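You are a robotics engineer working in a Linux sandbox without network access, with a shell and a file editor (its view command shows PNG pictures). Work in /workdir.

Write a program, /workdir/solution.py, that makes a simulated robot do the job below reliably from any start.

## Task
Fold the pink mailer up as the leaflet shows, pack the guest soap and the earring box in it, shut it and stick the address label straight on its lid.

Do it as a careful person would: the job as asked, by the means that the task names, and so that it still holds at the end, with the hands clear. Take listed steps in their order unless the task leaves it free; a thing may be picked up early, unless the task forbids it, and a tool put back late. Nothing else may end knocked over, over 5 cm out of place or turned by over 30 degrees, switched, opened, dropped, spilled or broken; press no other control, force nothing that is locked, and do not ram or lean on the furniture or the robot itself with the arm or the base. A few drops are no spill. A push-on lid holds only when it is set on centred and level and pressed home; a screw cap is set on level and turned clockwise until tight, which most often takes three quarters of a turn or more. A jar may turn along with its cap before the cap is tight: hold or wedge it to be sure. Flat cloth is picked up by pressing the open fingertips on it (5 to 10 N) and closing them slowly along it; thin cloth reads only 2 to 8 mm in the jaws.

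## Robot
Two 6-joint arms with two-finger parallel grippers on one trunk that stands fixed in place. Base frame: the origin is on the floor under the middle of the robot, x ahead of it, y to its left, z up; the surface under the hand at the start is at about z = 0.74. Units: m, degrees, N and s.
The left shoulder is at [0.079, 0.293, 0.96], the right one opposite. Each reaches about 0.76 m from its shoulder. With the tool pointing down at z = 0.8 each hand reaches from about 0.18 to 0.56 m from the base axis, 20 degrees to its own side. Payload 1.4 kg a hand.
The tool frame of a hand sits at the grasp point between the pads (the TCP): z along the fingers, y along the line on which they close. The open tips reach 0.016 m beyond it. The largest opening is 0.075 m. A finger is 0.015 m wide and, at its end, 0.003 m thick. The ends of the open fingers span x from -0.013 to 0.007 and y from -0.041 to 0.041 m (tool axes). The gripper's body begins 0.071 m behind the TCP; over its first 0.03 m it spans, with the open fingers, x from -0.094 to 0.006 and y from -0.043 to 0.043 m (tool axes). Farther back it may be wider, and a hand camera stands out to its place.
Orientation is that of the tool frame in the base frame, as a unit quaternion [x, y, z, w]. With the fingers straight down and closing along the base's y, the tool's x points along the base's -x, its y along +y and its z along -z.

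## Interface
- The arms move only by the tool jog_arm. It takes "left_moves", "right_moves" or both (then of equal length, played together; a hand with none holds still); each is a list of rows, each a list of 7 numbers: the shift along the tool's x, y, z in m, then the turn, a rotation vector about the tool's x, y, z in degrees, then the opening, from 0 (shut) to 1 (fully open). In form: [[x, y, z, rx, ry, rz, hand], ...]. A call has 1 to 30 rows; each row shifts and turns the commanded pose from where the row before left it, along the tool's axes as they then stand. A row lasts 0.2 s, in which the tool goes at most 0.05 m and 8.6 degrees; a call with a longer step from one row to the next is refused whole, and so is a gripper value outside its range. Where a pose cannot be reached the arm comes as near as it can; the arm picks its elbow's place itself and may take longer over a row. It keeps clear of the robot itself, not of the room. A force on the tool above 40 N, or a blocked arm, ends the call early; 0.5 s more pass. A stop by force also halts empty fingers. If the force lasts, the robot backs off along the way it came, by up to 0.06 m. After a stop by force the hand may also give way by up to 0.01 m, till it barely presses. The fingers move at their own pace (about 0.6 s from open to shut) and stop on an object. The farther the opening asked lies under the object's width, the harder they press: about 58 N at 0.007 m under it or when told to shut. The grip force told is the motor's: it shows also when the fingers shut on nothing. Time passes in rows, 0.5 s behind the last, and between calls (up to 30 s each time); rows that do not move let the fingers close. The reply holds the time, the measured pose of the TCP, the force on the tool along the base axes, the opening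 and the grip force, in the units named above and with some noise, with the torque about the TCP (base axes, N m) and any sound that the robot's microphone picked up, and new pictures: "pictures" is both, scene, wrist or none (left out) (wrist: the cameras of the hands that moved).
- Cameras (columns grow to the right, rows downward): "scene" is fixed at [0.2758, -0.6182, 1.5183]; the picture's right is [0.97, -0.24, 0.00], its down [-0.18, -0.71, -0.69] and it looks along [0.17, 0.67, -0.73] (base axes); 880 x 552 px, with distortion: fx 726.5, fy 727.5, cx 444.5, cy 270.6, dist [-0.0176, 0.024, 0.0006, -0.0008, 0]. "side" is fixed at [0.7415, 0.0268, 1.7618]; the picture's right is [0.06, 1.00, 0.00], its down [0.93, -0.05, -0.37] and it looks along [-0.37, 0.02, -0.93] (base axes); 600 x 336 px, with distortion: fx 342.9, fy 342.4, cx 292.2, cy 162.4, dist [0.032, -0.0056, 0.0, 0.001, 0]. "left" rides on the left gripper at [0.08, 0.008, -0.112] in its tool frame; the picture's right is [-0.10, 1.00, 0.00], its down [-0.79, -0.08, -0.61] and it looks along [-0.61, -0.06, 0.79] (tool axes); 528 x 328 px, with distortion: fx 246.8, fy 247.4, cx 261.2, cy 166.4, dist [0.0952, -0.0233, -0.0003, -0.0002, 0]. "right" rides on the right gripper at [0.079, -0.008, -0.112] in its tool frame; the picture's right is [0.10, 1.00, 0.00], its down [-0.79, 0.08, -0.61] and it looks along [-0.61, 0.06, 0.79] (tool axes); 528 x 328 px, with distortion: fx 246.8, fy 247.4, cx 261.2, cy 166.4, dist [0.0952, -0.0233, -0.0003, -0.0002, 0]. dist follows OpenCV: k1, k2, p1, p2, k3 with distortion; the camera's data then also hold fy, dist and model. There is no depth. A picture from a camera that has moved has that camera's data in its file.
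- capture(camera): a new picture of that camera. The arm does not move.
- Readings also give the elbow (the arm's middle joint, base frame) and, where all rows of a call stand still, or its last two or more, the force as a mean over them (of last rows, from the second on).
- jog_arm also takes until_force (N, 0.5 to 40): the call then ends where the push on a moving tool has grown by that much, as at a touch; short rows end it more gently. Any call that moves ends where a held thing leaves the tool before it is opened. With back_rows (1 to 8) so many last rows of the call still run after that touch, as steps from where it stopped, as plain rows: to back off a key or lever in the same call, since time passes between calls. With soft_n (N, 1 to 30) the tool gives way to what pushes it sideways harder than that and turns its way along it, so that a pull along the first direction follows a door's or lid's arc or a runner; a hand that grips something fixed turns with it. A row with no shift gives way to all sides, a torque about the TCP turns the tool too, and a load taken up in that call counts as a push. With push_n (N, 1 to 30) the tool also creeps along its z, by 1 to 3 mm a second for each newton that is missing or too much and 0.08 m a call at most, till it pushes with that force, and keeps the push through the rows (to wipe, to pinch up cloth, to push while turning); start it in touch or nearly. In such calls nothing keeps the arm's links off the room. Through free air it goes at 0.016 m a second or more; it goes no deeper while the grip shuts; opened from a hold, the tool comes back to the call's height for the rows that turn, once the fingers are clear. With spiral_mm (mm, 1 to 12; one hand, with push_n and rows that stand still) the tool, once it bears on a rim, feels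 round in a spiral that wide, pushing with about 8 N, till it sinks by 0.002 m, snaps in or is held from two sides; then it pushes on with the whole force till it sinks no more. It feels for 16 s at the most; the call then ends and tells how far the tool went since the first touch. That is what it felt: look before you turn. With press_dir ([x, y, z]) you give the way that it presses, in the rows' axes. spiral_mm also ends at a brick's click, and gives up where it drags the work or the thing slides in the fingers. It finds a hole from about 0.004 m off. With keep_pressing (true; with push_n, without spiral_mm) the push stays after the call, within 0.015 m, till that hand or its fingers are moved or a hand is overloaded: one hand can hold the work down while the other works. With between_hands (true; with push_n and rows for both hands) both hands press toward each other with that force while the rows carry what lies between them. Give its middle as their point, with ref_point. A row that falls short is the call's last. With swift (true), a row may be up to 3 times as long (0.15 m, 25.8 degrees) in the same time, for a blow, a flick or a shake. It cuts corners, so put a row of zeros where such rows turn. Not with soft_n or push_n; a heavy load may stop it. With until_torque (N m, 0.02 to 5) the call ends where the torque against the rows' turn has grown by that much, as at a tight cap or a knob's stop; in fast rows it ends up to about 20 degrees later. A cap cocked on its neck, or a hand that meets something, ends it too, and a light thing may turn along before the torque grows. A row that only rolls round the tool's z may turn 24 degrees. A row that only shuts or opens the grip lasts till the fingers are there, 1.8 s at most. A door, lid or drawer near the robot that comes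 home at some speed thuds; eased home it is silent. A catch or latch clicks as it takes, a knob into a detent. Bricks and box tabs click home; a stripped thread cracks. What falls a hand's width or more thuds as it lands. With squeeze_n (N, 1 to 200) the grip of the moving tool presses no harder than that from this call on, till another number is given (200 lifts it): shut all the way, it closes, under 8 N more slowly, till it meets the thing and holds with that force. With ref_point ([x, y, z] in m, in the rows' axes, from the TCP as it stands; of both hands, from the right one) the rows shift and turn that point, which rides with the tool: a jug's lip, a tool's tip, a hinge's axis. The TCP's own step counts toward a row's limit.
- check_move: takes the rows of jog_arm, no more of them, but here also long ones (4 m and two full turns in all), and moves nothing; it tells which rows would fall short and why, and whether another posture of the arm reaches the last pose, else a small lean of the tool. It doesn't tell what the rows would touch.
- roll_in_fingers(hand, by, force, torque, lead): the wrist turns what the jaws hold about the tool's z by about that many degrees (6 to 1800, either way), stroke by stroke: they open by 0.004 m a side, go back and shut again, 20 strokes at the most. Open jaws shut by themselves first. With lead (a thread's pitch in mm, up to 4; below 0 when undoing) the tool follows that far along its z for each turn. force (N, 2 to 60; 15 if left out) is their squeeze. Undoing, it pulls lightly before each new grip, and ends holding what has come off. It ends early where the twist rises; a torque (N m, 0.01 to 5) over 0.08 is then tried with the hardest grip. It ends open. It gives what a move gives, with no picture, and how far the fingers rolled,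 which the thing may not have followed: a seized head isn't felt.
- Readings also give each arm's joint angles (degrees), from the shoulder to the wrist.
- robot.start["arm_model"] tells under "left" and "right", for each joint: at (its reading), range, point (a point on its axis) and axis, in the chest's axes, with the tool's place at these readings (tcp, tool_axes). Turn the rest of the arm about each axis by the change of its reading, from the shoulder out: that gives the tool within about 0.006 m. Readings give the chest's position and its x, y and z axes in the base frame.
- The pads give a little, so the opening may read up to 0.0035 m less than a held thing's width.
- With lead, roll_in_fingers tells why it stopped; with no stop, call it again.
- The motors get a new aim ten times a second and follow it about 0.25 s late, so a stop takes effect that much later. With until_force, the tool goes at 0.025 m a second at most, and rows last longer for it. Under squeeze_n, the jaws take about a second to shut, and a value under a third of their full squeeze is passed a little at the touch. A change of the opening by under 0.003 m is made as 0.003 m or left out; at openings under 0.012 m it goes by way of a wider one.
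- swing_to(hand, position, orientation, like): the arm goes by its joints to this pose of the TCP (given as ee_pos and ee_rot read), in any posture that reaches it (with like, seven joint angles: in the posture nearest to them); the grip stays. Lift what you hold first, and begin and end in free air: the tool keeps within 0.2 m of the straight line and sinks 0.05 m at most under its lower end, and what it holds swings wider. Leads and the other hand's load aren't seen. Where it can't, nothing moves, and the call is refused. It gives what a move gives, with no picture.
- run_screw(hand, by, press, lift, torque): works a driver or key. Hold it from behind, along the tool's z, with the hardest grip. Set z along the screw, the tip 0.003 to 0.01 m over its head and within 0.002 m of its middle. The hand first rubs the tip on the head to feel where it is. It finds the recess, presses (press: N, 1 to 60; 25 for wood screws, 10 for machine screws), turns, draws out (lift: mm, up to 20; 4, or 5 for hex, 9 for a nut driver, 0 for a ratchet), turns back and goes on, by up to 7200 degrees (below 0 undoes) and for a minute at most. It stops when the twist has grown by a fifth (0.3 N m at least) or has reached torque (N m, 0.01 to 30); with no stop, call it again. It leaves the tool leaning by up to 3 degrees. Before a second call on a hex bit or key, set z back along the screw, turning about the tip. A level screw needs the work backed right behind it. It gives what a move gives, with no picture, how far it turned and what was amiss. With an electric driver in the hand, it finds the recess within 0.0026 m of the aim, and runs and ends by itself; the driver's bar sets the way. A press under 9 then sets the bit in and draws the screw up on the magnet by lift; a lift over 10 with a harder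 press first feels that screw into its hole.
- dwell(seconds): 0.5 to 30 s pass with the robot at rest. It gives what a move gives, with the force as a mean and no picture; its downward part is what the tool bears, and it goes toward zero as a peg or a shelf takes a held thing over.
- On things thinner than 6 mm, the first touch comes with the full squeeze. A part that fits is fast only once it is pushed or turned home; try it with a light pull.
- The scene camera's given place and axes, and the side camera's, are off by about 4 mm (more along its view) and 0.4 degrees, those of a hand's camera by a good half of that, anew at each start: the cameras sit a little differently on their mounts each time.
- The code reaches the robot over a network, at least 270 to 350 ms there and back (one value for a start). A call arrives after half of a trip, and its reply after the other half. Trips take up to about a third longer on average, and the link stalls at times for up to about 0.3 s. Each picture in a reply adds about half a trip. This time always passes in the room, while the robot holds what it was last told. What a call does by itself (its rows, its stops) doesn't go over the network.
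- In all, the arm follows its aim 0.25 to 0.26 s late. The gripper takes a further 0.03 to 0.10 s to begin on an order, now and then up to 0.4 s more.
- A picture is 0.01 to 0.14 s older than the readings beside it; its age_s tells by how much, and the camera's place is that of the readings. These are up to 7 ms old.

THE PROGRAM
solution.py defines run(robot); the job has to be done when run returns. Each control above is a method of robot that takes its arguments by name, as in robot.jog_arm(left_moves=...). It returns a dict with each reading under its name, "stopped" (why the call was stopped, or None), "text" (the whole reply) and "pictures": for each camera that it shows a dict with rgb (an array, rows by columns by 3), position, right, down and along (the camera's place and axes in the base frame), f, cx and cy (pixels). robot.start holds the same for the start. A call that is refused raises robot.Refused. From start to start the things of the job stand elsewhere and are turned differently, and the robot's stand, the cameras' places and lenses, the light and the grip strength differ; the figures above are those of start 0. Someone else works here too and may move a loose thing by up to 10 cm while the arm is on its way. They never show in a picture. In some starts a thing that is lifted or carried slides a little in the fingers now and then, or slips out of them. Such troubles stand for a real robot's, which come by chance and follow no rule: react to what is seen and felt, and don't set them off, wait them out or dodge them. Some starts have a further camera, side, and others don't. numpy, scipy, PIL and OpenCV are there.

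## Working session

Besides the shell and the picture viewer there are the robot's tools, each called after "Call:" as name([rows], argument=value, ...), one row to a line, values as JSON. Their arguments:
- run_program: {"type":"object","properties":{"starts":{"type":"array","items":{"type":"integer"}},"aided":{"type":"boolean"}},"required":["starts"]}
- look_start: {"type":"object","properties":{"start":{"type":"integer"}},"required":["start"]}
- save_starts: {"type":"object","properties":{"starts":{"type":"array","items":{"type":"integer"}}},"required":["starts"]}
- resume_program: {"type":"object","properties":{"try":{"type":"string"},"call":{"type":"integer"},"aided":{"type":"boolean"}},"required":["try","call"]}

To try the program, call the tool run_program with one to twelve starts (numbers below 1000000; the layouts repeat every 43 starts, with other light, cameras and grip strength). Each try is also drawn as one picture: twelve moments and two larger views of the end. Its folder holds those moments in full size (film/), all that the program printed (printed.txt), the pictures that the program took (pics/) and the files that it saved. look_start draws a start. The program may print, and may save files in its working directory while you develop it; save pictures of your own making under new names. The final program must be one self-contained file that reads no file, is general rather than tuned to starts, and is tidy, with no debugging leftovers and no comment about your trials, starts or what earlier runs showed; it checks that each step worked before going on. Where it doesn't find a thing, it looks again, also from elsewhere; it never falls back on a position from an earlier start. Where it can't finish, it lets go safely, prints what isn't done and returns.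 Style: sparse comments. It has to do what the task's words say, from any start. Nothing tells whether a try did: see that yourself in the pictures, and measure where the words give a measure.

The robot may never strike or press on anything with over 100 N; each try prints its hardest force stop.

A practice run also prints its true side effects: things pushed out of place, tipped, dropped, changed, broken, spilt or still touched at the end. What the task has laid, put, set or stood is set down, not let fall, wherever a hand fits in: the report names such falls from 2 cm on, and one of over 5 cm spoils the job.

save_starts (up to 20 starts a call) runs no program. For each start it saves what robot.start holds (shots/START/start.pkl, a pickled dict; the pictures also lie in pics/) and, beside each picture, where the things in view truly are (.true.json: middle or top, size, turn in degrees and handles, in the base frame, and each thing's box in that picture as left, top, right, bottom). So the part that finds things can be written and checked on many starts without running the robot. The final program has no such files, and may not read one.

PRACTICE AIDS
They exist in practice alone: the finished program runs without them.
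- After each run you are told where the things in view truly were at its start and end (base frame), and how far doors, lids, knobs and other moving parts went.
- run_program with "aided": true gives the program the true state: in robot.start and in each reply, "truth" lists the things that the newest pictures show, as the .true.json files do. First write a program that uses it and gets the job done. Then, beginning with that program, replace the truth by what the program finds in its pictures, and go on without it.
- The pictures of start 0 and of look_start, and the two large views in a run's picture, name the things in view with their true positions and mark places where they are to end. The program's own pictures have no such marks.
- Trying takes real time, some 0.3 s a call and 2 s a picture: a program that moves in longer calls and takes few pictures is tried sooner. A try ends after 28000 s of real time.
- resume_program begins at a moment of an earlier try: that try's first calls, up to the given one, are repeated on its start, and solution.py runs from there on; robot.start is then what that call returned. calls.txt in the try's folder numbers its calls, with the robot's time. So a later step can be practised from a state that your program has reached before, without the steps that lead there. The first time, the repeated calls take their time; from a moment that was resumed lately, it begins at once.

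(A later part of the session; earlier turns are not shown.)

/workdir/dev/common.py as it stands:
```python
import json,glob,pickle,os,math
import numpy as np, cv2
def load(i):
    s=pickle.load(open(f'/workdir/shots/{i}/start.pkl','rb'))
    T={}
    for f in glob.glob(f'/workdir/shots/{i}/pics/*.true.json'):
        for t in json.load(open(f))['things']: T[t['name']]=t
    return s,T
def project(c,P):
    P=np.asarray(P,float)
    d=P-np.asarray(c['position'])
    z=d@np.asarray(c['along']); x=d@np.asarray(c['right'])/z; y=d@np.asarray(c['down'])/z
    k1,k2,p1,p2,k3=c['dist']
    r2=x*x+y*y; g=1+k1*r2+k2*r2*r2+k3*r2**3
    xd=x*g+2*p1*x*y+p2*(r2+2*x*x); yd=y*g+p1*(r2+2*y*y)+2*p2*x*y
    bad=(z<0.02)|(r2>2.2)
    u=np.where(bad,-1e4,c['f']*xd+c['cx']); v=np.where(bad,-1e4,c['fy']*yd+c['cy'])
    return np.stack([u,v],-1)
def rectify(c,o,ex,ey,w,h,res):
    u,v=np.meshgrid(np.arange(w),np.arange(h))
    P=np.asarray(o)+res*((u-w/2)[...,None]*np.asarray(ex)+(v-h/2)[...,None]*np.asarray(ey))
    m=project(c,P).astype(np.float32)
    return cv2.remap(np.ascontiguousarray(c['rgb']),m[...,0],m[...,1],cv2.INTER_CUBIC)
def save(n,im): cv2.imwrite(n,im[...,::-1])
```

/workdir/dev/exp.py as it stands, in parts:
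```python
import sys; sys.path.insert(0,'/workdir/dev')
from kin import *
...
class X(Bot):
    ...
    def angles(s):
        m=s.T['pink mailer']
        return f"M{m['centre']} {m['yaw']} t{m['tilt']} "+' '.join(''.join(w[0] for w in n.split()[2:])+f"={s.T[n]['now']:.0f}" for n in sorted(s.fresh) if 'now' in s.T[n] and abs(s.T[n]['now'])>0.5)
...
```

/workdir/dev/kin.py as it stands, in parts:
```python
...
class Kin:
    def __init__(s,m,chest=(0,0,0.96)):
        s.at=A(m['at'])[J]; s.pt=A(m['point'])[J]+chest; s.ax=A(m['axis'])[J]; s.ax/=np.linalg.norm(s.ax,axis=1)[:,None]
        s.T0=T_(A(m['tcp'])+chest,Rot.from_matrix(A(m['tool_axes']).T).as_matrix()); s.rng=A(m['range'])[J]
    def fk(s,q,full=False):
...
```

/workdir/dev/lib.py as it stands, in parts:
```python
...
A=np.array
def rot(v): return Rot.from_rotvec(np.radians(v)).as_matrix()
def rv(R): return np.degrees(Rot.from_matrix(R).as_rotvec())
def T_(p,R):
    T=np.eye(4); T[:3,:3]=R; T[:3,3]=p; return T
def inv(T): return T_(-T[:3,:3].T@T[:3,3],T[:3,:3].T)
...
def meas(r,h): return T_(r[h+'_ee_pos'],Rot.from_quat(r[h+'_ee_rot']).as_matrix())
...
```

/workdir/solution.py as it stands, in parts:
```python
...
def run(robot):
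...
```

View /workdir/out/a.png

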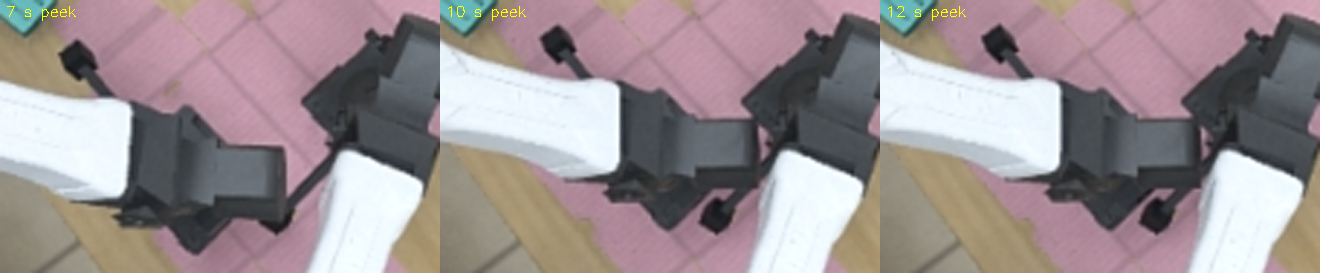

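```bash
cd /workdir; ls -la --time-style=full-iso runs/017*/ runs/017*/pics | cut -c30-120; cat runs/017*/calls.txt | cut -c1-150; python - <<'E'
import pickle
L=pickle.load(open('runs/017_start20/log.pkl','rb'))
for e in L:
    if e['n'] in (9,11): print(e['text'][:1500]); print()
E
cut -c1-200 runs/014*/log.txt | head -30
```

```text
4096 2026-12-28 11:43:33.491689061 +0000 .
4096 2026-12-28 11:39:00.495679083 +0000 ..
 221 1970-01-01 00:00:00.000000000 +0000 calls.txt
4096 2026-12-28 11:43:33.483689060 +0000 film
1008 1970-01-01 00:00:00.000000000 +0000 film.png
7550 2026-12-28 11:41:46.735685159 +0000 log.pkl
1513 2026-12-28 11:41:46.719877124 +0000 log.txt
4096 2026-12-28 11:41:38.359820672 +0000 pics
1056 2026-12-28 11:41:46.735685159 +0000 printed.txt
1257 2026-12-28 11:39:00.497727551 +0000 solution.py



96 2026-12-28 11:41:38.359820672 +0000 .
96 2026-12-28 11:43:33.491689061 +0000 ..
78 1970-01-01 00:00:00.000000000 +0000 000_left.json
04 1970-01-01 00:00:00.000000000 +0000 000_left.png
78 1970-01-01 00:00:00.000000000 +0000 000_right.json
43 1970-01-01 00:00:00.000000000 +0000 000_right.png
75 1970-01-01 00:00:00.000000000 +0000 000_scene.json
13 1970-01-01 00:00:00.000000000 +0000 000_scene.png
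71 1970-01-01 00:00:00.000000000 +0000 000_side.json
16 1970-01-01 00:00:00.000000000 +0000 000_side.png
71 1970-01-01 00:00:00.000000000 +0000 009_side.json
93 1970-01-01 00:00:00.000000000 +0000 009_side.png
71 1970-01-01 00:00:00.000000000 +0000 012_side.json
19 1970-01-01 00:00:00.000000000 +0000 012_side.png
70 1970-01-01 00:00:00.000000000 +0000 015_side.json
06 1970-01-01 00:00:00.000000000 +0000 015_side.png
1 3.0 s jog_arm
2 4.5 s jog_arm
3 7.3 s jog_arm
4 9.2 s jog_arm
5 11.3 s jog_arm
6 16.0 s jog_arm
7 16.3 s capture
8 18.5 s jog_arm
9 20.6 s jog_arm
10 21.0 s capture
11 22.2 s jog_arm
12 22.5 s capture
13 23.7 s jog_arm
clock: 20.6
left_ee_pos: [0.4387, 0.0834, 0.767]
left_ee_rot: [0.646, 0.75, 0.097, 0.106]
left_contact_force: [-4.6, 2.9, 1.7]
left_moment: [0.06, 0.02, 0.04]
left_width: 0.0359
left_grasp_force: 0.2
left_joint angles: [37.7, 44.8, 0.0, 94.6, 27.7, 100.4, -44.9]
left_elbow: [0.223, 0.1739, 1.147]
right_ee_pos: [0.5491, 0.0449, 0.7531]
right_ee_rot: [-0.054, 0.962, 0.218, 0.153]
right_contact_force: [-6.9, -5.8, 13.7]
right_still pressing with: 12
right_moment: [-0.03, -0.02, 0.01]
right_width: 0.0
right_grasp_force: 45.6
right_joint angles: [29.4, 75.7, 0.0, 39.4, 37.2, 75.8, 26.6]
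right_elbow: [0.3, -0.164, 1.0251]
left joints allow a turn about the tool's z of: [70.0, 0.0]
chest position: [-0.0003, -0.0002, 0.96]
chest axes: [[1.0, 0.0, 0.0003], [0.0, 1.0, 0.0001], [-0.0003, -0.0001, 1.0]]

clock: 22.2
left_ee_pos: [0.4406, 0.0816, 0.7682]
left_ee_rot: [0.646, 0.75, 0.097, 0.109]
left_contact_force: [-2.5, 0.7, 1.4]
left_moment: [0.02, 0.0, 0.05]
left_width: 0.0359
left_grasp_force: 0.0
left_joint angles: [37.7, 44.8, 0.0, 94.3, 27.6, 100.4, -44.9]
left_elbow: [0.223, 0.1739, 1.147]
left hand out of reach, approached as far as the arm can: row 1 (row 1: the arm would meet the other arm; short by 0.014 m and 0.0 degrees)
right_ee_pos: [0.5491, 0.0449, 0.7531]
right_ee_rot: [-0.054, 0.962, 0.218, 0.153]
right_contact_force: [-4.9, -6.3, 13.8]
right_still pressing with: 12
right_moment: [0.01, -0.04, 0.01]
right_width: 0.0
right_grasp_force: 45.2
right_joint angles: [29.4, 75.7, 0.0, 39.4, 37.2, 75.7, 26.6]
right_elbow: [0.3, -0.164, 1.0251]
left joints allow a turn about the tool's z of: [70.0, 0.0]
chest position: [-0.0003, -0.0002, 0.96]
chest axes: [[1.0, 0.0, 0.0003], [0.0, 1.0, 0.0001], [-0.0003, -0.0001, 1.0]]

1  l [-216.9   23.5   91.3] F[ 0.6 -5.8  0.9] w30.4 r [-5.5  7.6 81.8] F[ 1.9 -0.5  0.3] w0.0 
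2 hover l [-214.3   25.4   92.2] F[ 0.1 -4.1  0.2] w30.4 r [ 2.1 -3.2  8.7] F[ 5.  -6.3  0.5] w0.0 
3 keep l [-213.3   25.5   92.2] F[ 0.6 -4.4  0.3] w30.4 r [ 0.2 -3.3  2.8] F[ 3.3 -1.3 14. ] w0.0 
roll -30
4 near l [-213.7   24.8   18.5] F[ 0.6 -1.4  2. ] w30.4 r [ 0.2 -3.3  2.8] F[ 2.1  2.1 16.4] w0.0 
STOP touch stopped in row 6 (left hand): the force on the tool changed by as much as was asked; the comman
5 touch l [-212.3   23.1    5.6] F[-3.2  4.8  1.8] w30.4 r [ 0.2 -3.3  2.7] F[ 2.   1.  17.5] w0.0 
6 push l [-209.7   22.8    4.3] F[-8.9  4.5  8.4] w30.7 r [ 0.2 -3.3  2.7] F[ 2.7  1.9 17.3] w0.0 
7 arc l [-208.7   23.3   16.7] F[-6.7 -0.8 -2.3] w30.9 r [ 0.2 -3.4  2.9] F[ 1.2  5.5 17.4] w0.0 M[0.438, 0.046, 0.741] -86.0 t0 liw=3 low=2 lwt=4
8 arc l [-192.8   23.1   31.9] F[-0.2  3.2 -3.1] w30.4 r [ 0.1 -3.4  2.9] F[ 1.3  2.7 16.8] w0.0 M[0.438, 0.046, 0.741] -86.0 t0 
9 arc l [-184.2   25.1   43.8] F[-0.5  1.9 -2.2] w30.4 r [ 0.1 -3.4  2.9] F[ 2.1  2.8 15.7] w0.0 M[0.438, 0.046, 0.741] -86.0 t0 
10 arc l [-174.4   26.    53.7] F[ 0.3 -0.  -3.1] w30.4 r [ 0.1 -3.4  2.9] F[ 2.7  3.2 15.7] w0.0 M[0.438, 0.046, 0.741] -86.0 t0 
11 arc l [-162.9   26.2   60.7] F[-0.1  0.1 -2.7] w30.4 r [ 0.1 -3.4  2.9] F[ 1.9  3.  16. ] w0.0 M[0.438, 0.046, 0.741] -86.0 t0 
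12 rel l [-227.2   28.2   65.6] F[ 1.1 -5.   0.3] w30.4 r [ 0.1 -3.4  2.9] F[ 1.8  1.8 16.9] w0.0 M[0.438, 0.046, 0.741] -86.0 t0 
roll -15
13 near l [-211.6   25.6   13.2] F[-0.2  0.3  2.1] w30.4 r [ 0.1 -3.5  2.9] F[ 1.4  2.8 15.1] w0.0 
STOP touch stopped in row 6 (left hand): the force on the tool changed by as much as was asked; the comman
14 touch l [-211.    23.5    1.4] F[-0.3  1.5  3.9] w30.4 r [-0.  -3.5  2.9] F[ 2.5  2.  16.8] w0.0 
15 push l [-207.8   23.6    0.4] F[-5.  -5.6  2.3] w30.9 r [ 0.1 -3.5  2.9] F[ 2.3  1.6 16.4] w0.0 
16 arc l [-206.    24.    15.4] F[-4.8  0.5 -2.6] w30.9 r [ 0.1 -3.5  2.9] F[ 3.7  1.4 16.9] w0.0 M[0.438, 0.046, 0.741] -86.0 t0 liw=4 low=2 lwt=4
17 arc l [-202.4   24.1   29.3] F[-5.6  0.7 -1.1] w30.9 r [ 0.1 -3.5  2.9] F[ 3.2  1.1 16.4] w0.0 M[0.438, 0.046, 0.741] -86.0 t0 liw=9 low=4 lwt=10
18 arc l [-196.   24.   41.] F[-5.6  0.4 -0.8] w30.9 r [ 0.1 -3.5  2.9] F[ 2.2  1.3 16. ] w0.0 M[0.438, 0.046, 0.741] -86.0 t0 liw=15 low=3 lwt=17
19 arc l [-184.9   24.1   50.9] F[-4.2  0.5 -0.6] w30.9 r [ 0.1 -3.5  2.9] F[ 3.1  2.1 16.4] w0.0 M[0.438, 0.046, 0.741] -86.0 t0 liw=18 lwt=33
20 arc l [-173.5   24.3   58.8] F[-3.8  0.2  1.6] w30.9 r [ 0.1 -3.5  2.9] F[ 3.   0.9 16.6] w0.0 M[0.438, 0.046, 0.741] -86.0 t0 liw=20 lwt=43
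21 rel l [-223.2   27.6   61.1] F[ 0.9  6.2 -1.9] w30.4 r [-0.  -3.5  2.9] F[ 3.7  1.1 16.6] w0.0 M[0.438, 0.046, 0.741] -86.0 t0 liw=4 lwt=17
roll -3
22 near l [-210.7   23.8   11.4] F[ 1.1 -2.1  1.7] w30.4 r [-0.  -3.5  2.9] F[ 3.   0.6 15.5] w0.0 
STOP touch stopped in row 6 (left hand): the force on the tool changed by as much as was asked; the comman
23 touch l [-211.4   23.3   -1.4] F[-0.7 -5.5  1.3] w30.4 r [-0.2 -3.5  2.7] F[ 5.3 -2.4 16.7] w0.0 
24 push l [-207.2   23.6   -0.9] F[-5.1 -5.3  2.8] w30.7 r [-0.1 -3.5  2.7] F[ 5.2 -1.8 17. ] w0.0 
```

```bash
cd /workdir
python - <<'E'
import sys; sys.path.insert(0,'dev')
from common import *
from lib import *
ims=[]
for i in (0,1,2,3,4,5):
    s,T=load(i)
    for h in ('left','right'):
        c=s['pictures'][h]; Tm=meas(s,h); im=c['rgb'].copy()
        C=T_(c['position'],np.stack([c['right'],c['down'],c['along']],1)); D=inv(Tm)@C
        if i<3: print(i,h,np.round(D[:3,3]*1000,1),np.round(rv(D[:3,:3]),1),round(c['f'],1),round(c['cx'],1),round(c['cy'],1),s['chest position'])
        im=cv2.resize(im,None,fx=2,fy=2,interpolation=cv2.INTER_CUBIC)
        for sy in (-1,1):
          for p in ([0.007,0.0375,0.016],[-0.013,0.0375,0.016],[0.007,0.0405,0.016],[0.007,0.0375,-0.04]):
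            u=project(c,Tm[:3,3]+Tm[:3,:3]@(A(p)*[1,sy,1])); cv2.circle(im,(int(u[0]*2+1),int(u[1]*2+1)),2,(0,255,0),-1)
        ims.append(im[260:,200:860])
save('out/a.png',np.vstack([np.hstack(ims[i:i+2]) for i in range(0,6,2)]))
E
```

```text
0 left [  79.     7.7 -112.2] [-28.4 -31.3  91.9] 246.8 261.2 166.4 [0.0001, -0.0002, 0.9601]
0 right [  79.2   -8.8 -112. ] [-30.7 -27.7  81.2] 246.8 261.2 166.4 [0.0001, -0.0002, 0.9601]
1 left [  79.5    8.1 -112.1] [-28.2 -31.2  91.8] 246.8 261.2 166.4 [0.0, -0.0004, 0.9601]
1 right [  79.8   -6.8 -111.8] [-30.4 -27.6  81.1] 246.8 261.2 166.4 [0.0, -0.0004, 0.9601]
2 left [  79.4    7.3 -112.1] [-28.3 -31.6  91.8] 246.8 261.2 166.4 [-0.0, -0.0001, 0.9598]
2 right [  80.    -9.  -111.6] [-30.5 -27.8  81. ] 246.8 261.2 166.4 [-0.0, -0.0001, 0.9598]
```

View /workdir/out/a.png

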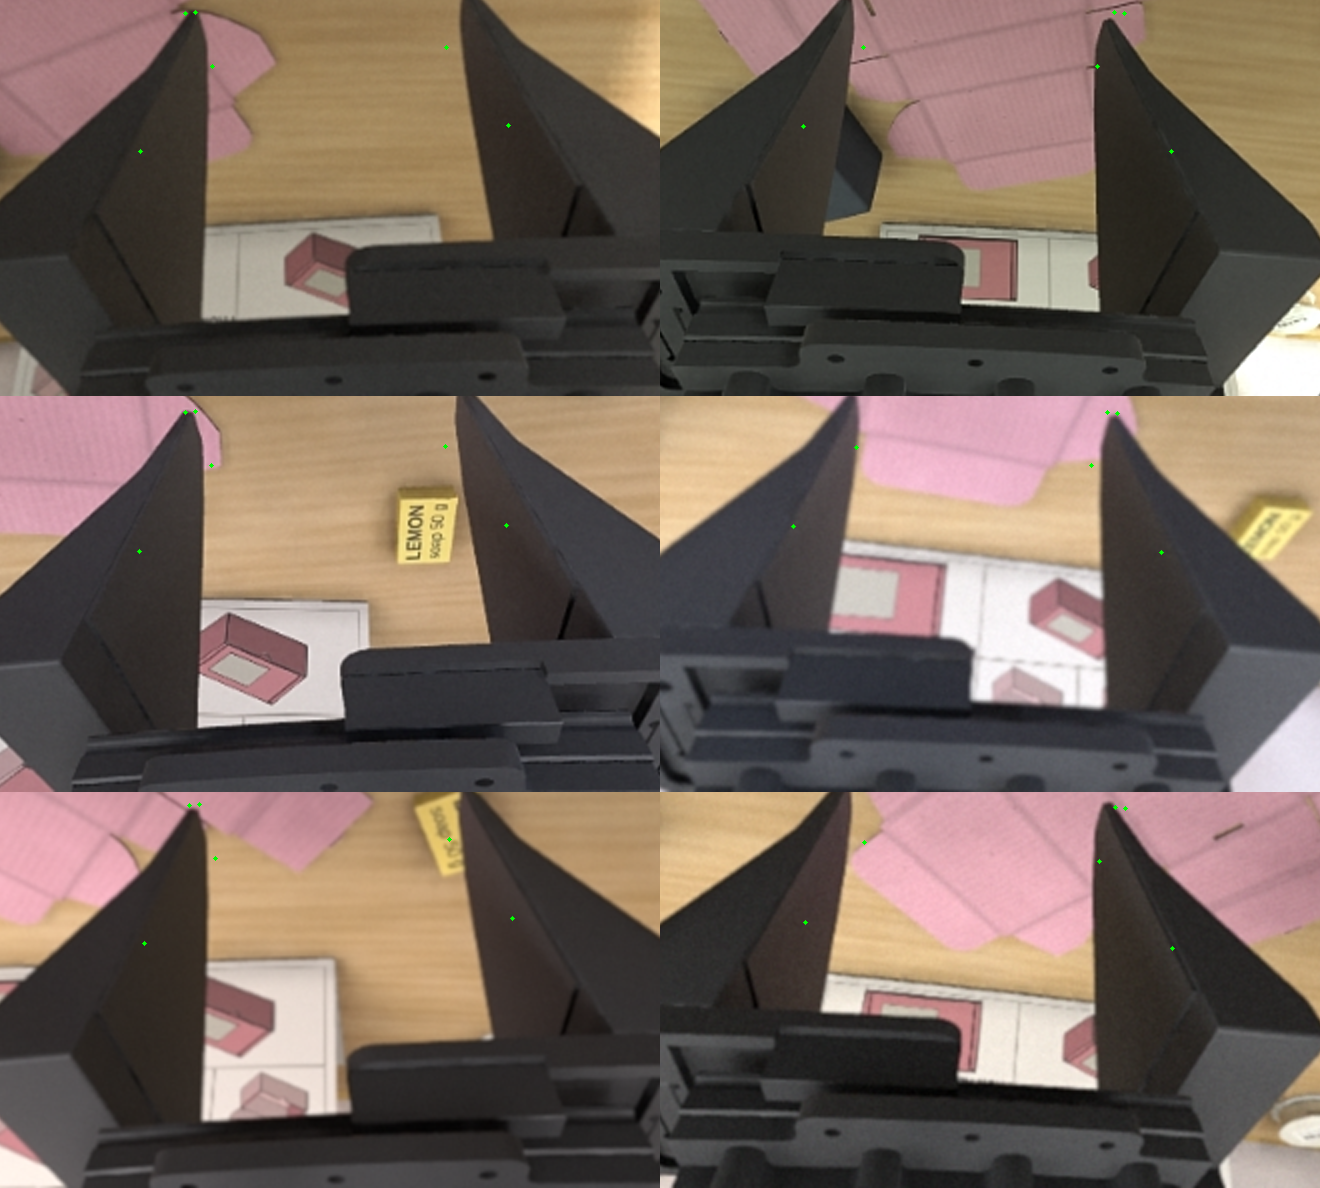

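```bash
cd /workdir; python - <<'E'
import sys; sys.path.insert(0,'dev')
from common import *
from lib import *
np.set_printoptions(suppress=True,precision=1,linewidth=200)
for h in ('left','right'):
    Ds=[];tips=[];pr=[];acc=[]
    for i in range(46):
        s,T=load(i); c=s['pictures'][h]; Tm=meas(s,h)
        C=T_(c['position'],np.stack([c['right'],c['down'],c['along']],1)); D=inv(Tm)@C; Ds.append(np.r_[D[:3,3]*1000,rv(D[:3,:3])])
        g=c['rgb'].astype(float).max(2); t=[];p=[]
        for sy in (-1,1):
            u=project(c,Tm[:3,3]+Tm[:3,:3]@(A([0.005,0.039,0.016])*[1,sy,1])); p+=list(u)
            x0,y0=int(u[0])-15,int(u[1])-14; w=cv2.resize(g[y0:y0+30,x0:x0+30],None,fx=4,fy=4,interpolation=cv2.INTER_CUBIC)
            lo,hi=np.percentile(w,5),np.percentile(w,70); m=w<(lo+hi)/2; ys=np.nonzero(m.sum(1)>3)[0]; y=ys[0]
            t+=[x0+(np.nonzero(m[min(y+12,119)])[0].mean()+.5)/4-.5,y0+(y+.5)/4-.5]
        tips.append(t);pr.append(p); acc.append(c['rgb'])
        if i<1: print(c['f'],c['fy'],c['cx'],c['cy'],c['dist'],s[h+'_width'])
    Ds=A(Ds);tips=A(tips);pr=A(pr); mad=lambda x:1.48*np.median(abs(x-np.median(x,0)),0)
    print(h,np.round(Ds.mean(0),2).tolist(),np.round(Ds.std(0),2).tolist()); print(' tips',np.median(tips,0),mad(tips),' pred',np.median(pr,0),mad(pr),' diff',np.median(tips-pr,0),mad(tips-pr))
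    if h=='left':
        im=np.median(A(acc),0).astype(np.uint8); d=Ds.mean(0); R=rot(d[3:]); c=dict(c,position=d[:3]/1000,right=R[:,0],down=R[:,1],along=R[:,2]); c['rgb']=np.clip(im.astype(float)*2.2,0,255).astype(np.uint8)
        a=rectify(c,[0.007,0.03,-0.03],[0,1,0],[0,0,-1],600,600,0.0002); b=rectify(c,[-0.03,0.0375,-0.03],[-1,0,0],[0,0,-1],600,600,0.0002)
        for k in range(0,601,50):
            for q in (a,b): cv2.line(q,(k,0),(k,600),(0,255,0),1); cv2.line(q,(0,k),(600,k),(0,255,0),1)
        save('out/a.png',np.hstack([a,b]))
E
```

```text
246.8 247.4 261.2 166.4 [ 0.1 -0.  -0.  -0.   0. ] 0.075
left [79.55, 7.87, -112.06, -28.42, -31.38, 91.78] [0.37, 0.36, 0.16, 0.07, 0.08, 0.06]
 tips [  nan 137.9   nan 124.1] [nan 4.8 nan 5.2]  pred [195.8 139.6 326.9 128.3] [0.9 0.6 0.7 0.7]  diff [ nan -1.6  nan -4.2] [nan 4.8 nan 5.5]
246.8 247.4 261.2 166.4 [ 0.1 -0.  -0.  -0.   0. ] 0.075
right [79.5, -7.79, -111.99, -30.58, -27.7, 81.08] [0.78, 0.76, 0.15, 0.08, 0.08, 0.07]
 tips [  nan 127.4   nan 138.9] [nan 1.9 nan 1.9]  pred [195.  128.2 326.1 139.6] [1.7 1.6 1.8 1.5]  diff [ nan -0.7  nan -0.6] [nan 2.3 nan 2.2]<stdin>:15: RuntimeWarning: Mean of empty slice.
numpy/_core/_methods.py:144: RuntimeWarning: invalid value encountered in scalar divide
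  ret = ret.dtype.type(ret / rcount)
```

View /workdir/out/a.png

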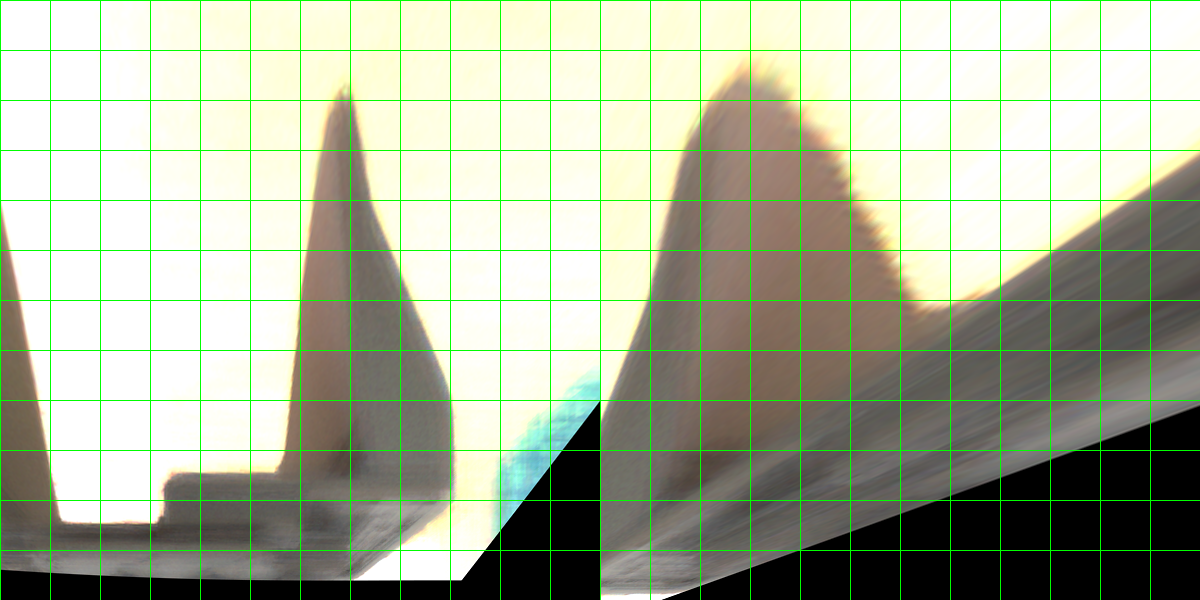

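```bash
cd /workdir
python - <<'E'
import sys,pickle; sys.path.insert(0,'dev')
from lib import *
import common
np.set_printoptions(suppress=True,precision=1,linewidth=200)
L=pickle.load(open('runs/017_start20/log.pkl','rb'))
print(L[4]['stopped']); print([k for k in L[10] if 'reach' in k], list(L[6]['pictures']['side'].keys()))
L=pickle.load(open('runs/016_start20/log.pkl','rb')); print(L[8]['stopped'])
L=pickle.load(open('runs/006_start20/log.pkl','rb'))
prev=None
for e in L[:14]:
    h=e['tag']
    if h not in H: continue
    Tm=meas(e,h); c=e['cmd'][h]
    print(h,(Tm[:3,3]-c[:3,3])*1000,rv(Tm[:3,:3]@c[:3,:3].T),'move',None if prev is None else (c[:3,3]-prev[:3,3])*1000, e['pictures'][h].get('age_s')); prev=c
print({(round(common.load(i)[0]['pictures']['left']['f'],1),round(common.load(i)[0]['pictures']['scene']['f'],1)) for i in list(range(0,46,3))+[86,87]})
E
```

```text
stopped in row 6 (left hand): the force on the tool changed by as much as was asked; the commanded pose now lies on the row's line, as far along as the tool got
['left hand out of reach, approached as far as the arm can'] ['position', 'right', 'down', 'along', 'f', 'cx', 'cy', 'fy', 'dist', 'model', 'age_s', 'rgb']
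stopped in row 8 (left hand): the force on the tool passed its limit at 72 N (the readings are from after the stop); the commanded pose is now the measured one
left [-2.9  2.8 -0.8] [0.5 0.1 0.4] move None 0.049
left [ 0.2 -1.6 -0.5] [-0.6 -0.1 -0.7] move [-138.2   88.3    9.2] 0.034
left [3.4 1.  0.7] [-0.2 -0.8  0.6] move [  63.9 -123.9  -10.8] 0.032
left [-0.8 -2.2 -4.3] [-0.9  0.5  0.5] move [-26.   70.2  46.2] 0.033
left [-0.7  3.1 -1.5] [ 0.7  0.3 -0.7] move [ -0.5 -64.9  -0.9] 0.047
left [-36.9 -67.3   0.9] [ -3.2 -24.1  47.2] move [75.  90.5 -4.2] 0.047
left [ -16.7 -133.2  -35.1] [ -0.2 -21.1  45.7] move [-107.2    5.7   -5.2] 0.052
left [ -36.2 -103.5  -20.1] [-10.2 -20.6   1.7] move [ 67.1 -26.1  -8. ] 0.03
left [-49.9 -85.3   1.3] [ -6. -18.   3.] move [ 41.6 -63.9   3.9] 0.021
left [-44.1 -93.1  -9.4] [ -7.9 -17.7   1.8] move [ 11.1 137.  -26.4] 0.053
left [-35.4 -94.  -10.8] [ -7.1 -19.1   1.8] move [-21.2  -8.2 -15.2] 0.032
left [-47.6 -89.5  10.7] [ -6.8 -17.2   2.7] move [  36.6 -137.    16. ] 0.02
left [-50.6 -92.8 -45.5] [ -6.1 -18.2   1.6] move [-140.9  104.6   35. ] 0.042
{(246.8, 726.5), (246.8, 536.0), (246.8, 524.1), (246.8, 531.8), (246.8, 591.1), (246.8, 542.5), (246.8, 569.3), (246.8, 710.3), (246.8, 635.1), (246.8, 619.6), (246.8, 580.6), (246.8, 677.2), (246.8, 675.4), (246.8, 663.6), (246.8, 703.4)}
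```

```bash
cd /workdir; cat > dev/core.py <<'E'
import re

import cv2
import numpy as np
from scipy.ndimage import map_coordinates
from scipy.spatial.transform import Rotation

# Lengths are in mm and angles in degrees. The mailer's frame has its origin on the table under
# the middle of the base, X to the right and Y toward the lid.
HANDS = ("left", "right")
OTHER = {"left": "right", "right": "left"}
SIDE = {"left": -1, "right": 1}
TABLE = 740.0
X, Y, Z = np.eye(3)
OPEN = 75.0
CARD = 3.0


class Trouble(Exception):
    pass


class Unreachable(Trouble):
    pass


def vec(*v):
    return np.array(v, float)


def unit(v):
    return np.asarray(v, float) / np.linalg.norm(v)


def sin(a):
    return np.sin(np.radians(a))


def cos(a):
    return np.cos(np.radians(a))


def wrap(a, period=360.0):
    return (a + period / 2) % period - period / 2


def rot(v):
    return cv2.Rodrigues(np.radians(np.asarray(v, float)))[0]


def rotvec(R):
    return np.degrees(cv2.Rodrigues(R)[0].ravel())


def pose(p=(0, 0, 0), R=None):
    T = np.eye(4)
    T[:3, 3] = p
    if R is not None:
        T[:3, :3] = R
    return T


def inv(T):
    return pose(-T[:3, :3].T @ T[:3, 3], T[:3, :3].T)


def at(T, P):
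    return np.asarray(P, float) @ T[:3, :3].T + T[:3, 3]


def about(point, v):
    R = rot(v)
    return pose(point - R @ point, R)


def nudge(x):
    return pose(x[:3], rot(x[3:]))


def offset(T):
    return np.r_[T[:3, 3], rotvec(T[:3, :3])]


def blend(A, B, s):
    R = A[:3, :3] @ rot(s * rotvec(A[:3, :3].T @ B[:3, :3]))
    return pose(A[:3, 3] + s * (B[:3, 3] - A[:3, 3]), R)


def flat_pose(x, y, yaw):
    return pose((x, y, TABLE), rot((0, 0, yaw)))


def yaw_of(T):
    return np.degrees(np.arctan2(T[1, 0], T[0, 0]))


def carried(T):
    """Turns a small shift and turn in T's frame into the same motion in T's parent frame."""
    R = T[:3, :3]
    A = np.zeros((6, 6))
    A[:3, :3] = A[3:, 3:] = R
    A[:3, 3:] = np.cross(T[:3, 3], R.T).T * np.pi / 180
    return A


# ---------------------------------------------------------------- the blank

def make_panels():
    def mirrored(half):
        return half + [(-x, y) for x, y in half[::-1] if x]

    def strip(a, b, ya, yb):
        return [(a, -ya), (b, -yb), (b, yb), (a, ya)]

    panels = {
        "base": (None, None, None, strip(-93.3, 93.3, 51.5, 51.5)),
        "front": ("base", (0, -51.5), -X, mirrored(
            [(0, -102), (7, -105), (10, -112), (90, -112), (90, -51.5)])),
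        "back": ("base", (0, 51.5), X, mirrored([(90, 51.5), (90, 112.4)])),
        "lid": ("back", (0, 112.4), X, mirrored([(82.1, 112.4), (82.1, 212.1)])),
        "tuck": ("lid", (0, 212.1), X, mirrored([(79, 212.1), (79, 250), (74, 262), (62, 267)])),
    }
    ear = [(90, 54), (135, 54), (139, 58), (139, 94), (114, 109), (90, 110)]
    wing = [(82.1, 113), (100, 118), (120, 133), (135, 158), (135, 188), (82.1, 205)]
    for hand, s in SIDE.items():
        for name, parent, x, shape in (
                ("front ear", "front", 90, [(a, -b) for a, b in ear[::-1]]),
                ("back ear", "back", 90, ear),
                ("wing", "lid", 82.1, wing),
                ("wall", "base", 93.3, strip(93.3, 154.3, 52, 52)),
                ("top", hand + " wall", 154.3, strip(154.3, 161.1, 50, 50)),
                ("inner", hand + " top", 161.1, strip(161.1, 221, 48, 46))):
            panels[f"{hand} {name}"] = (parent, (s * x, 0), -s * Y, [(s * a, b) for a, b in shape[::s]])
    return panels


PANELS = make_panels()


def panel_poses(angles):
    T = {}
    for name, (parent, point, axis, _) in PANELS.items():
        if parent is None:
            T[name] = np.eye(4)
        else:
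            T[name] = T[parent] @ about(vec(*point, CARD / 2), axis * angles.get(name, 0.0))
    return T


def rim_points(shape, step=4.0, trim=3.0):
    P = np.array(shape, float)
    points, normals = [], []
    for a, b in zip(P, np.roll(P, -1, 0)):
        length = np.linalg.norm(b - a)
        t = (b - a) / length
        for s in np.arange(trim, length - trim + 1, step):
            points.append(a + t * s)
            normals.append((t[1], -t[0]))
    return np.array(points).reshape(-1, 2), np.array(normals).reshape(-1, 2)


def blank_outline():
    shapes = [np.array(p[3], np.float32) for p in PANELS.values()]
    points, normals, owner = [], [], []
    for name, panel in PANELS.items():
        for p, n in zip(*rim_points(panel[3])):
            if all(cv2.pointPolygonTest(s, tuple(p + 5 * n), False) < 0 for s in shapes):
                points.append((*p, CARD))
                normals.append((*n, 0))
                owner.append(name)
    return np.array(points), np.array(normals), np.array(owner)


OUTLINE, OUTWARD, OWNER = blank_outline()

# Silhouette of an open finger (tool frame): its outer edge, then the far edge of its inner face.
FINGER_EDGES = ([(7, 56.0, -38), (7, 50.0, -24), (7, 44.0, -10), (7, 41.5, 4), (7, 40.3, 10)],
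                [(-8, 37.5, 12), (-17, 37.5, 0), (-25, 37.5, -14), (-33, 37.5, -30)])


# ---------------------------------------------------------------- pictures

class View:
    def __init__(self, picture):
        self.rgb = np.ascontiguousarray(picture["rgb"])
        axes = np.stack([picture["right"], picture["down"], picture["along"]], 1)
        self.T = pose(1000 * np.asarray(picture["position"]), Rotation.from_matrix(axes).as_matrix())
        self.focal = vec(picture["f"], picture.get("fy", picture["f"]))
        self.centre = vec(picture["cx"], picture["cy"])
        self.dist = list(picture.get("dist", [0.0] * 5))
        self.log = np.log(cv2.GaussianBlur(self.rgb.astype(np.float32), (0, 0), 0.7) + 12)
        self.light = self.log.mean(2)
        self.pink = self.log[..., 2] - self.log[..., 1]
        self.dark = np.percentile(self.light, 80) - 0.65

    def pixels(self, P):
        """Projects points given in the camera's frame."""
        z = np.maximum(P[..., 2], 1e-3)
        x, y = P[..., 0] / z, P[..., 1] / z
        k1, k2, p1, p2, k3 = self.dist
        r2 = np.minimum(x * x + y * y, 2.2)
        g = 1 + r2 * (k1 + r2 * (k2 + r2 * k3))
        u = np.stack([x * g + 2 * p1 * x * y + p2 * (r2 + 2 * x * x),
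                      y * g + 2 * p2 * x * y + p1 * (r2 + 2 * y * y)], -1)
        return np.clip(u * self.focal + self.centre, -1e4, 1e4)

    def project(self, P):
        return self.pixels(at(inv(self.T), P))

    def sample(self, image, u):
        return map_coordinates(image, [u[..., 1], u[..., 0]], order=1, cval=np.nan)

    def from_above(self, image, grid):
        u = self.project(grid).astype(np.float32)
        return cv2.remap(image, u[..., 0], u[..., 1], cv2.INTER_LINEAR, borderValue=(np.nan,) * 4)

    def edges(self, T, P, N, reach, fingers=False):
        """Seeks the edge along each point's normal. T takes the points into the camera's frame."""
        Q = at(T, P)
        u = self.pixels(Q)
        n = self.pixels(at(T, P + N)) - u
        t = self.pixels(at(T, P + np.cross(Z, N))) - u
        if not fingers:
            across = t[:, ::-1] * (1, -1)
            n = across * np.sign((across * n).sum(1))[:, None]
        n /= np.linalg.norm(n, axis=1)[:, None] + 1e-9
        s = np.arange(-reach - 2, reach + 2.01, 0.5)
        line = u[:, None] + n[:, None] * s[:, None]
        light = self.sample(self.light, line)
        if fingers:
            level = np.exp(light)
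            drop = (level[:, 8:] - level[:, :-8]) / 250 * (light[:, :-8] < self.dark)
        else:
            pink = self.sample(self.pink, line)
            drop = (pink[:, :-8] - pink[:, 8:]) * (np.minimum(light[:, :-8], light[:, 8:]) > self.dark)
        drop = np.nan_to_num(drop)
        peak = drop.max(1)
        near = abs(np.arange(drop.shape[1]) - drop.argmax(1)[:, None]) < 7
        w = np.clip(drop - 0.6 * peak[:, None], 0, None) * near
        miss = w @ s[4:-4] / (w.sum(1) + 1e-9)
        slope = np.stack([((self.pixels(at(nudge(e * 0.05), Q)) - u) * n).sum(1) / 0.05 for e in np.eye(6)], 1)
        return miss, slope, (peak > 0.17) & (abs(miss) < reach - 0.6)

    def fit(self, T, P, N, reaches, spread, fingers=False):
        """Refines T. Returns it, its information matrix in the camera's frame and the points that agree."""
        prior = np.diag(1 / np.asarray(spread, float) ** 2) if np.ndim(spread) == 1 else spread
        T0 = T
        for reach in reaches:
            miss, slope, found = self.edges(T, P, N, reach, fingers)
            gone = offset(T @ inv(T0))
            x = np.zeros(6)
            for _ in range(6):
                w = found / (1 + ((miss - slope @ x) / max(reach / 5, 0.5)) ** 2) / max(reach / 4, 1) ** 2
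                info = slope.T @ (slope * w[:, None])
                x = np.linalg.solve(info + prior, slope.T @ (w * miss) - prior @ gone)
            T = nudge(x) @ T
        return T, info, found & (abs(miss - slope @ x) < 1.2)


def finger_points():
    P, N = [], []
    for edge, normal in zip(FINGER_EDGES, (Y, -Y)):
        edge = np.array(edge, float)
        for a, b in zip(edge[:-1], edge[1:]):
            for s in (0.0, 0.33, 0.67):
                for flip in (vec(1, 1, 1), vec(1, -1, 1)):
                    P.append((a + s * (b - a)) * flip)
                    N.append(normal * flip)
    for flip in (1, -1):
        P += [(4, 38.7 * flip, 15.5)] * 3
        N += [Z] * 3
    return np.array(P), np.array(N)


FINGERS, FINGERS_OUT = finger_points()


# ---------------------------------------------------------------- arms

class Arm:
    JOINTS = [0, 1, 3, 4, 5, 6]

    def __init__(self, model, chest):
        pick = lambda key: np.array(model[key], float)[self.JOINTS]
        self.home, self.limits = pick("at"), pick("range")
        self.points = at(chest, 1000 * pick("point"))
        self.axes = np.array([chest[:3, :3] @ unit(a) for a in pick("axis")])
        axes = Rotation.from_matrix(np.array(model["tool_axes"]).T).as_matrix()
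        self.tool = chest @ pose(1000 * np.array(model["tcp"]), axes)
        self.error = np.zeros(6)
        self.mount = np.eye(4)

    def chain(self, q):
        T, points, axes = np.eye(4), [], []
        for p, a, turn in zip(self.points, self.axes, q - self.home):
            points.append(at(T, p))
            axes.append(T[:3, :3] @ a)
            T = T @ about(p, a * turn)
        return T @ self.tool, np.array(points), np.array(axes)

    def forward(self, q):
        return self.chain(q)[0]

    def guess(self, T):
        wrist = at(T, (-43, 0, -167))[:2] - self.points[0, :2]
        heading = np.degrees(np.arctan2(wrist[1], wrist[0]))
        roll = wrap(np.degrees(np.arctan2(-T[1, 0], -T[0, 0])) - heading)
        return vec(-heading, 35, 80, 50, 90, np.clip(roll, -110, 110))

    def solve(self, T, near=None):
        for q in ([] if near is None else [near]) + [self.guess(T)]:
            for _ in range(30):
                C, points, axes = self.chain(q)
                e = np.r_[T[:3, 3] - C[:3, 3], 3 * rotvec(T[:3, :3] @ C[:3, :3].T)]
                if e @ e < 0.003:
                    return q
                J = np.c_[np.radians(np.cross(axes, C[:3, 3] - points)), 3 * axes].T
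                dq = np.linalg.solve(J.T @ J + 0.002 * np.eye(6), J.T @ e)
                q = np.clip(q + dq * min(1, 25 / abs(dq).max()), self.limits[:, 0] - 6, self.limits[:, 1] + 6)
        raise Unreachable("a pose is out of reach")

    def joints_for(self, T, near=None, margin=0.5):
        """The joint readings at which the tool truly is at T."""
        q = self.solve(T, near) - self.error
        if (q < self.limits[:, 0] + margin).any() or (q > self.limits[:, 1] - margin).any():
            raise Unreachable("a pose lies beyond a joint's range")
        return q

    def truly(self, q, reading):
        return self.forward(q + self.error) @ inv(self.forward(q)) @ reading


class Calibration:
    """Finds each arm's joint errors and camera seat from its pictures of the blank and of its own fingers."""

    def __init__(self, arms):
        self.arms = arms
        self.seat = {h: (np.diag([1 / 2.3 ** 2] * 3 + [1 / 0.3 ** 2] * 3), np.zeros(6)) for h in HANDS}
        self.sights, self.places, self.priors = [], [], []

    def new_place(self, M, spread):
        self.places.append(M)
        self.priors.append((M, 1 / np.asarray(spread, float) ** 2))

    def add_fingers(self, hand, view, reading):
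        T0 = inv(view.T) @ reading
        T, info, good = view.fit(T0, FINGERS, FINGERS_OUT, (9, 5, 3), [2.3] * 3 + [0.3] * 3, fingers=True)
        if good.sum() > 20:
            H, b = self.seat[hand]
            self.seat[hand] = (H + info / 8, b + info / 8 @ offset(T0 @ inv(T)))

    def add(self, hand, q, given, T, info):
        floor = carried(pose((0, 0, 130)))
        floor = floor @ np.diag([0.6 ** 2] * 3 + [0.2 ** 2] * 3) @ floor.T
        weight = np.linalg.inv(np.linalg.inv(info / 6 + 1e-6 * np.eye(6)) + floor)
        self.sights.append((hand, q, given, T, weight, len(self.places) - 1))

    def solve(self):
        size = 25 + 3 * len(self.places)
        for _ in range(4):
            H, b = np.zeros((size, size)), np.zeros(size)
            for k, hand in enumerate(HANDS):
                arm, (seat, pull) = self.arms[hand], self.seat[hand]
                joints, mount = slice(12 * k, 12 * k + 6), slice(12 * k + 6, 12 * k + 12)
                H[joints, joints] = np.diag(1 / vec(1, 2, 2.5, 3, 3, 3) ** 2)
                b[joints] = -H[joints, joints] @ arm.error
                H[mount, mount] = seat
                b[mount] = pull - seat @ offset(arm.mount)
            H[24, 24] = 1 / 1.5 ** 2
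            b[24] = (TABLE - self.places[0][2, 3]) * H[24, 24]
            for i, (M, (M0, weight)) in enumerate(zip(self.places, self.priors)):
                place = slice(25 + 3 * i, 28 + 3 * i)
                H[place, place] = np.diag(weight)
                b[place] = weight * offset(inv(M) @ M0)[[0, 1, 5]]
            self.misfit = []
            for hand, q, given, T, weight, i in self.sights:
                arm, k = self.arms[hand], HANDS.index(hand)
                C = arm.truly(q, given) @ arm.mount
                _, points, axes = arm.chain(q + arm.error)
                local = carried(inv(C))
                J = np.zeros((6, size))
                J[:, 12 * k:12 * k + 6] = local @ np.c_[np.radians(np.cross(points, axes)), axes].T
                J[:, 12 * k + 6:12 * k + 12] = np.eye(6)
                J[:, [25 + 3 * i, 26 + 3 * i, 27 + 3 * i, 24]] = -carried(inv(C) @ self.places[i])[:, [0, 1, 5, 2]]
                e = offset(inv(C) @ self.places[i] @ inv(T))
                self.misfit.append(e @ weight @ e)
                if _ > 1:
                    weight = weight / (1 + self.misfit[-1] / 25)
                H += J.T @ weight @ J
                b += J.T @ weight @ e
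            x = np.linalg.solve(H, b)
            for k, hand in enumerate(HANDS):
                self.arms[hand].error = self.arms[hand].error + x[12 * k:12 * k + 6]
                self.arms[hand].mount = self.arms[hand].mount @ nudge(x[12 * k + 6:12 * k + 12])
            for i, (dx, dy, turn) in enumerate(x[25:].reshape(-1, 3)):
                self.places[i] = self.places[i] @ nudge(vec(dx, dy, x[24], 0, 0, turn))
        self.covariance = np.linalg.inv(H)
        return self.places[-1]


def table_grid(centre, half, cell, height):
    x = np.arange(-half, half + cell / 2, cell)
    gx, gy = np.meshgrid(centre[0] + x, centre[1] + x)
    return np.stack([gx, gy, np.full_like(gx, TABLE + height)], -1)


def card_evidence(view, grid):
    """Per cell of the grid: +1 on pink card, -1 on anything else that is lit, 0 where hidden or unseen."""
    red = view.log[..., 0] - view.log[..., 1]
    card = (view.pink > -0.07) & (red > 0.13)
    image = np.where(view.light > view.dark, np.where(card, 1, -1), 0).astype(np.float32)
    return np.nan_to_num(view.from_above(image, grid))


def match_blank(evidence, grid, yaws):
    cell = grid[0, 1, 0] - grid[0, 0, 0]
    half = int(300 / cell)
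    padded = np.pad(evidence, half).astype(np.float32)
    best = (-np.inf,)
    for yaw in yaws:
        mask = np.zeros((2 * half + 1,) * 2, np.uint8)
        R = rot((0, 0, yaw))[:2, :2]
        for panel in PANELS.values():
            corners = np.array(panel[3]) @ R.T / cell + half
            cv2.fillPoly(mask, [np.round(16 * corners).astype(np.int32)], 1, shift=4)
        ring = cv2.dilate(mask, np.ones((int(40 / cell) | 1,) * 2, np.uint8))
        score = cv2.matchTemplate(padded, 2.0 * mask.astype(np.float32) - ring, cv2.TM_CCORR) / ring.sum()
        j, i = np.unravel_index(score.argmax(), score.shape)
        if score[j, i] > best[0]:
            best = (score[j, i], flat_pose(*grid[j, i, :2], yaw))
    return best
E
cat > dev/t_fing.py <<'E'
import sys; sys.path.insert(0,'/workdir/dev')
from core import *
import common,time
np.set_printoptions(suppress=True,precision=1,linewidth=200)
def reading(r,h): return pose(1000*np.array(r[h+'_ee_pos']),Rotation.from_quat(r[h+'_ee_rot']).as_matrix())
R=[];O=[];R0=[]
for i in range(46):
    s,T=common.load(i)
    for h in HANDS:
        v=View(s['pictures'][h]); T0=inv(v.T)@reading(s,h)
        T1,info,good=v.fit(T0,FINGERS,FINGERS_OUT,(9,5,3),[2.3]*3+[.3]*3,True)
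        miss,sl,f=v.edges(T1,FINGERS,FINGERS_OUT,5,True); R.append(np.where(f,miss,np.nan)); O.append(np.r_[offset(T0@inv(T1)),(inv(T0)@T1@[0,0,16,1])[:3]-[0,0,16],good.sum()])
        miss,sl,f=v.edges(T0,FINGERS,FINGERS_OUT,9,True); R0.append(np.where(f,miss,np.nan))
R=np.array(R);O=np.array(O);R0=np.array(R0)
for k in (0,1): print(O[k::2].mean(0),O[k::2].std(0))
print(np.c_[FINGERS,np.nanmean(R0[::2],0),np.nanmean(R0[1::2],0),np.nanmean(R,0),np.nanstd(R,0),np.isfinite(R).sum(0)][[*range(0,42,2),42,45]])
E
python dev/t_fing.py
```

```text
[-0.   0.9 -1.4 -0.  -0.   0.1 -0.1 -0.   1.7 33.5] [1.4 1.7 3.4 0.1 0.1 0.1 2.8 1.6 2.7 4.7]
[ 0.   1.1 -2.1 -0.   0.  -0.1 -0.4  0.   2.4 33.6] [1.5 1.2 2.6 0.  0.1 0.1 1.8 1.8 2.3 3.2]
[[  7.   56.  -38.    0.5  -1.3  -3.2   1.4  59. ]
 [  7.   54.  -33.4   0.3  -1.5  -3.4   1.3  77. ]
 [  7.   52.  -28.6   0.4  -1.4  -3.3   1.3  80. ]
 [  7.   50.  -24.    0.6  -1.3  -3.1   1.2  83. ]
 [  7.   48.  -19.4   0.4  -1.4  -3.    1.2  83. ]
 [  7.   46.  -14.6   0.2  -1.1  -2.5   1.1  90. ]
 [  7.   44.  -10.    0.6  -0.1  -0.4   0.8  90. ]
 [  7.   43.2  -5.4   0.7  -0.2  -0.4   0.8  91. ]
 [  7.   42.3  -0.6   0.6  -0.1  -0.4   0.9  91. ]
 [  7.   41.5   4.    0.5  -0.1  -0.3   0.9  91. ]
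 [  7.   41.1   6.    0.7   0.   -0.3   0.9  91. ]
 [  7.   40.7   8.    1.    0.1  -0.2   0.8  90. ]
 [ -8.   37.5  12.   -0.3  -0.2  -0.9   0.4  92. ]
 [-11.   37.5   8.   -0.1  -0.   -0.7   0.4  91. ]
 [-14.   37.5   4.    0.    0.2  -0.5   0.4  91. ]
 [-17.   37.5   0.    0.2   0.3  -0.4   0.4  90. ]
 [-19.6  37.5  -4.6   0.3   0.6  -0.1   0.7  91. ]
 [-22.4  37.5  -9.4   0.1   0.8  -0.    0.5  90. ]
 [-25.   37.5 -14.    0.1   0.9   0.    0.4  90. ]
 [-27.6  37.5 -19.3   0.2   1.5   0.3   0.5  90. ]
 [-30.4  37.5 -24.7   0.2   1.8   0.6   0.6  89. ]
 [  4.   38.7  15.5   0.8   0.5   0.2   0.6  89. ]
 [  4.  -38.7  15.5  -0.3  -0.2   0.    0.4  89. ]]
```

```bash
cd /workdir; cat > dev/t_fing2.py <<'E'
import sys; sys.path.insert(0,'/workdir/dev')
from core import *
import common,time
def reading(r,h): return pose(1000*np.array(r[h+'_ee_pos']),Rotation.from_quat(r[h+'_ee_rot']).as_matrix())
ims=[]
for i in (1,2,7,9):
    s,T=common.load(i)
    for h in HANDS:
        v=View(s['pictures'][h]); T0=inv(v.T)@reading(s,h)
        T1,info,good=v.fit(T0,FINGERS,FINGERS_OUT,(9,5,3),[2.3]*3+[.3]*3,True)
        im=cv2.resize(v.rgb,None,fx=3,fy=3,interpolation=cv2.INTER_CUBIC)
        for TT,c in ((T0,(255,0,0)),(T1,(0,255,0))):
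            for u in v.pixels(at(TT,FINGERS)): cv2.circle(im,(int(u[0]*3+1.5),int(u[1]*3+1.5)),1,c,-1)
        ims.append(im[350:650,380:1200])
common.save('out/a.png',np.vstack([np.hstack(ims[i:i+2]) for i in range(0,8,2)]))
E
python dev/t_fing2.py
```

```text
(no output)
```

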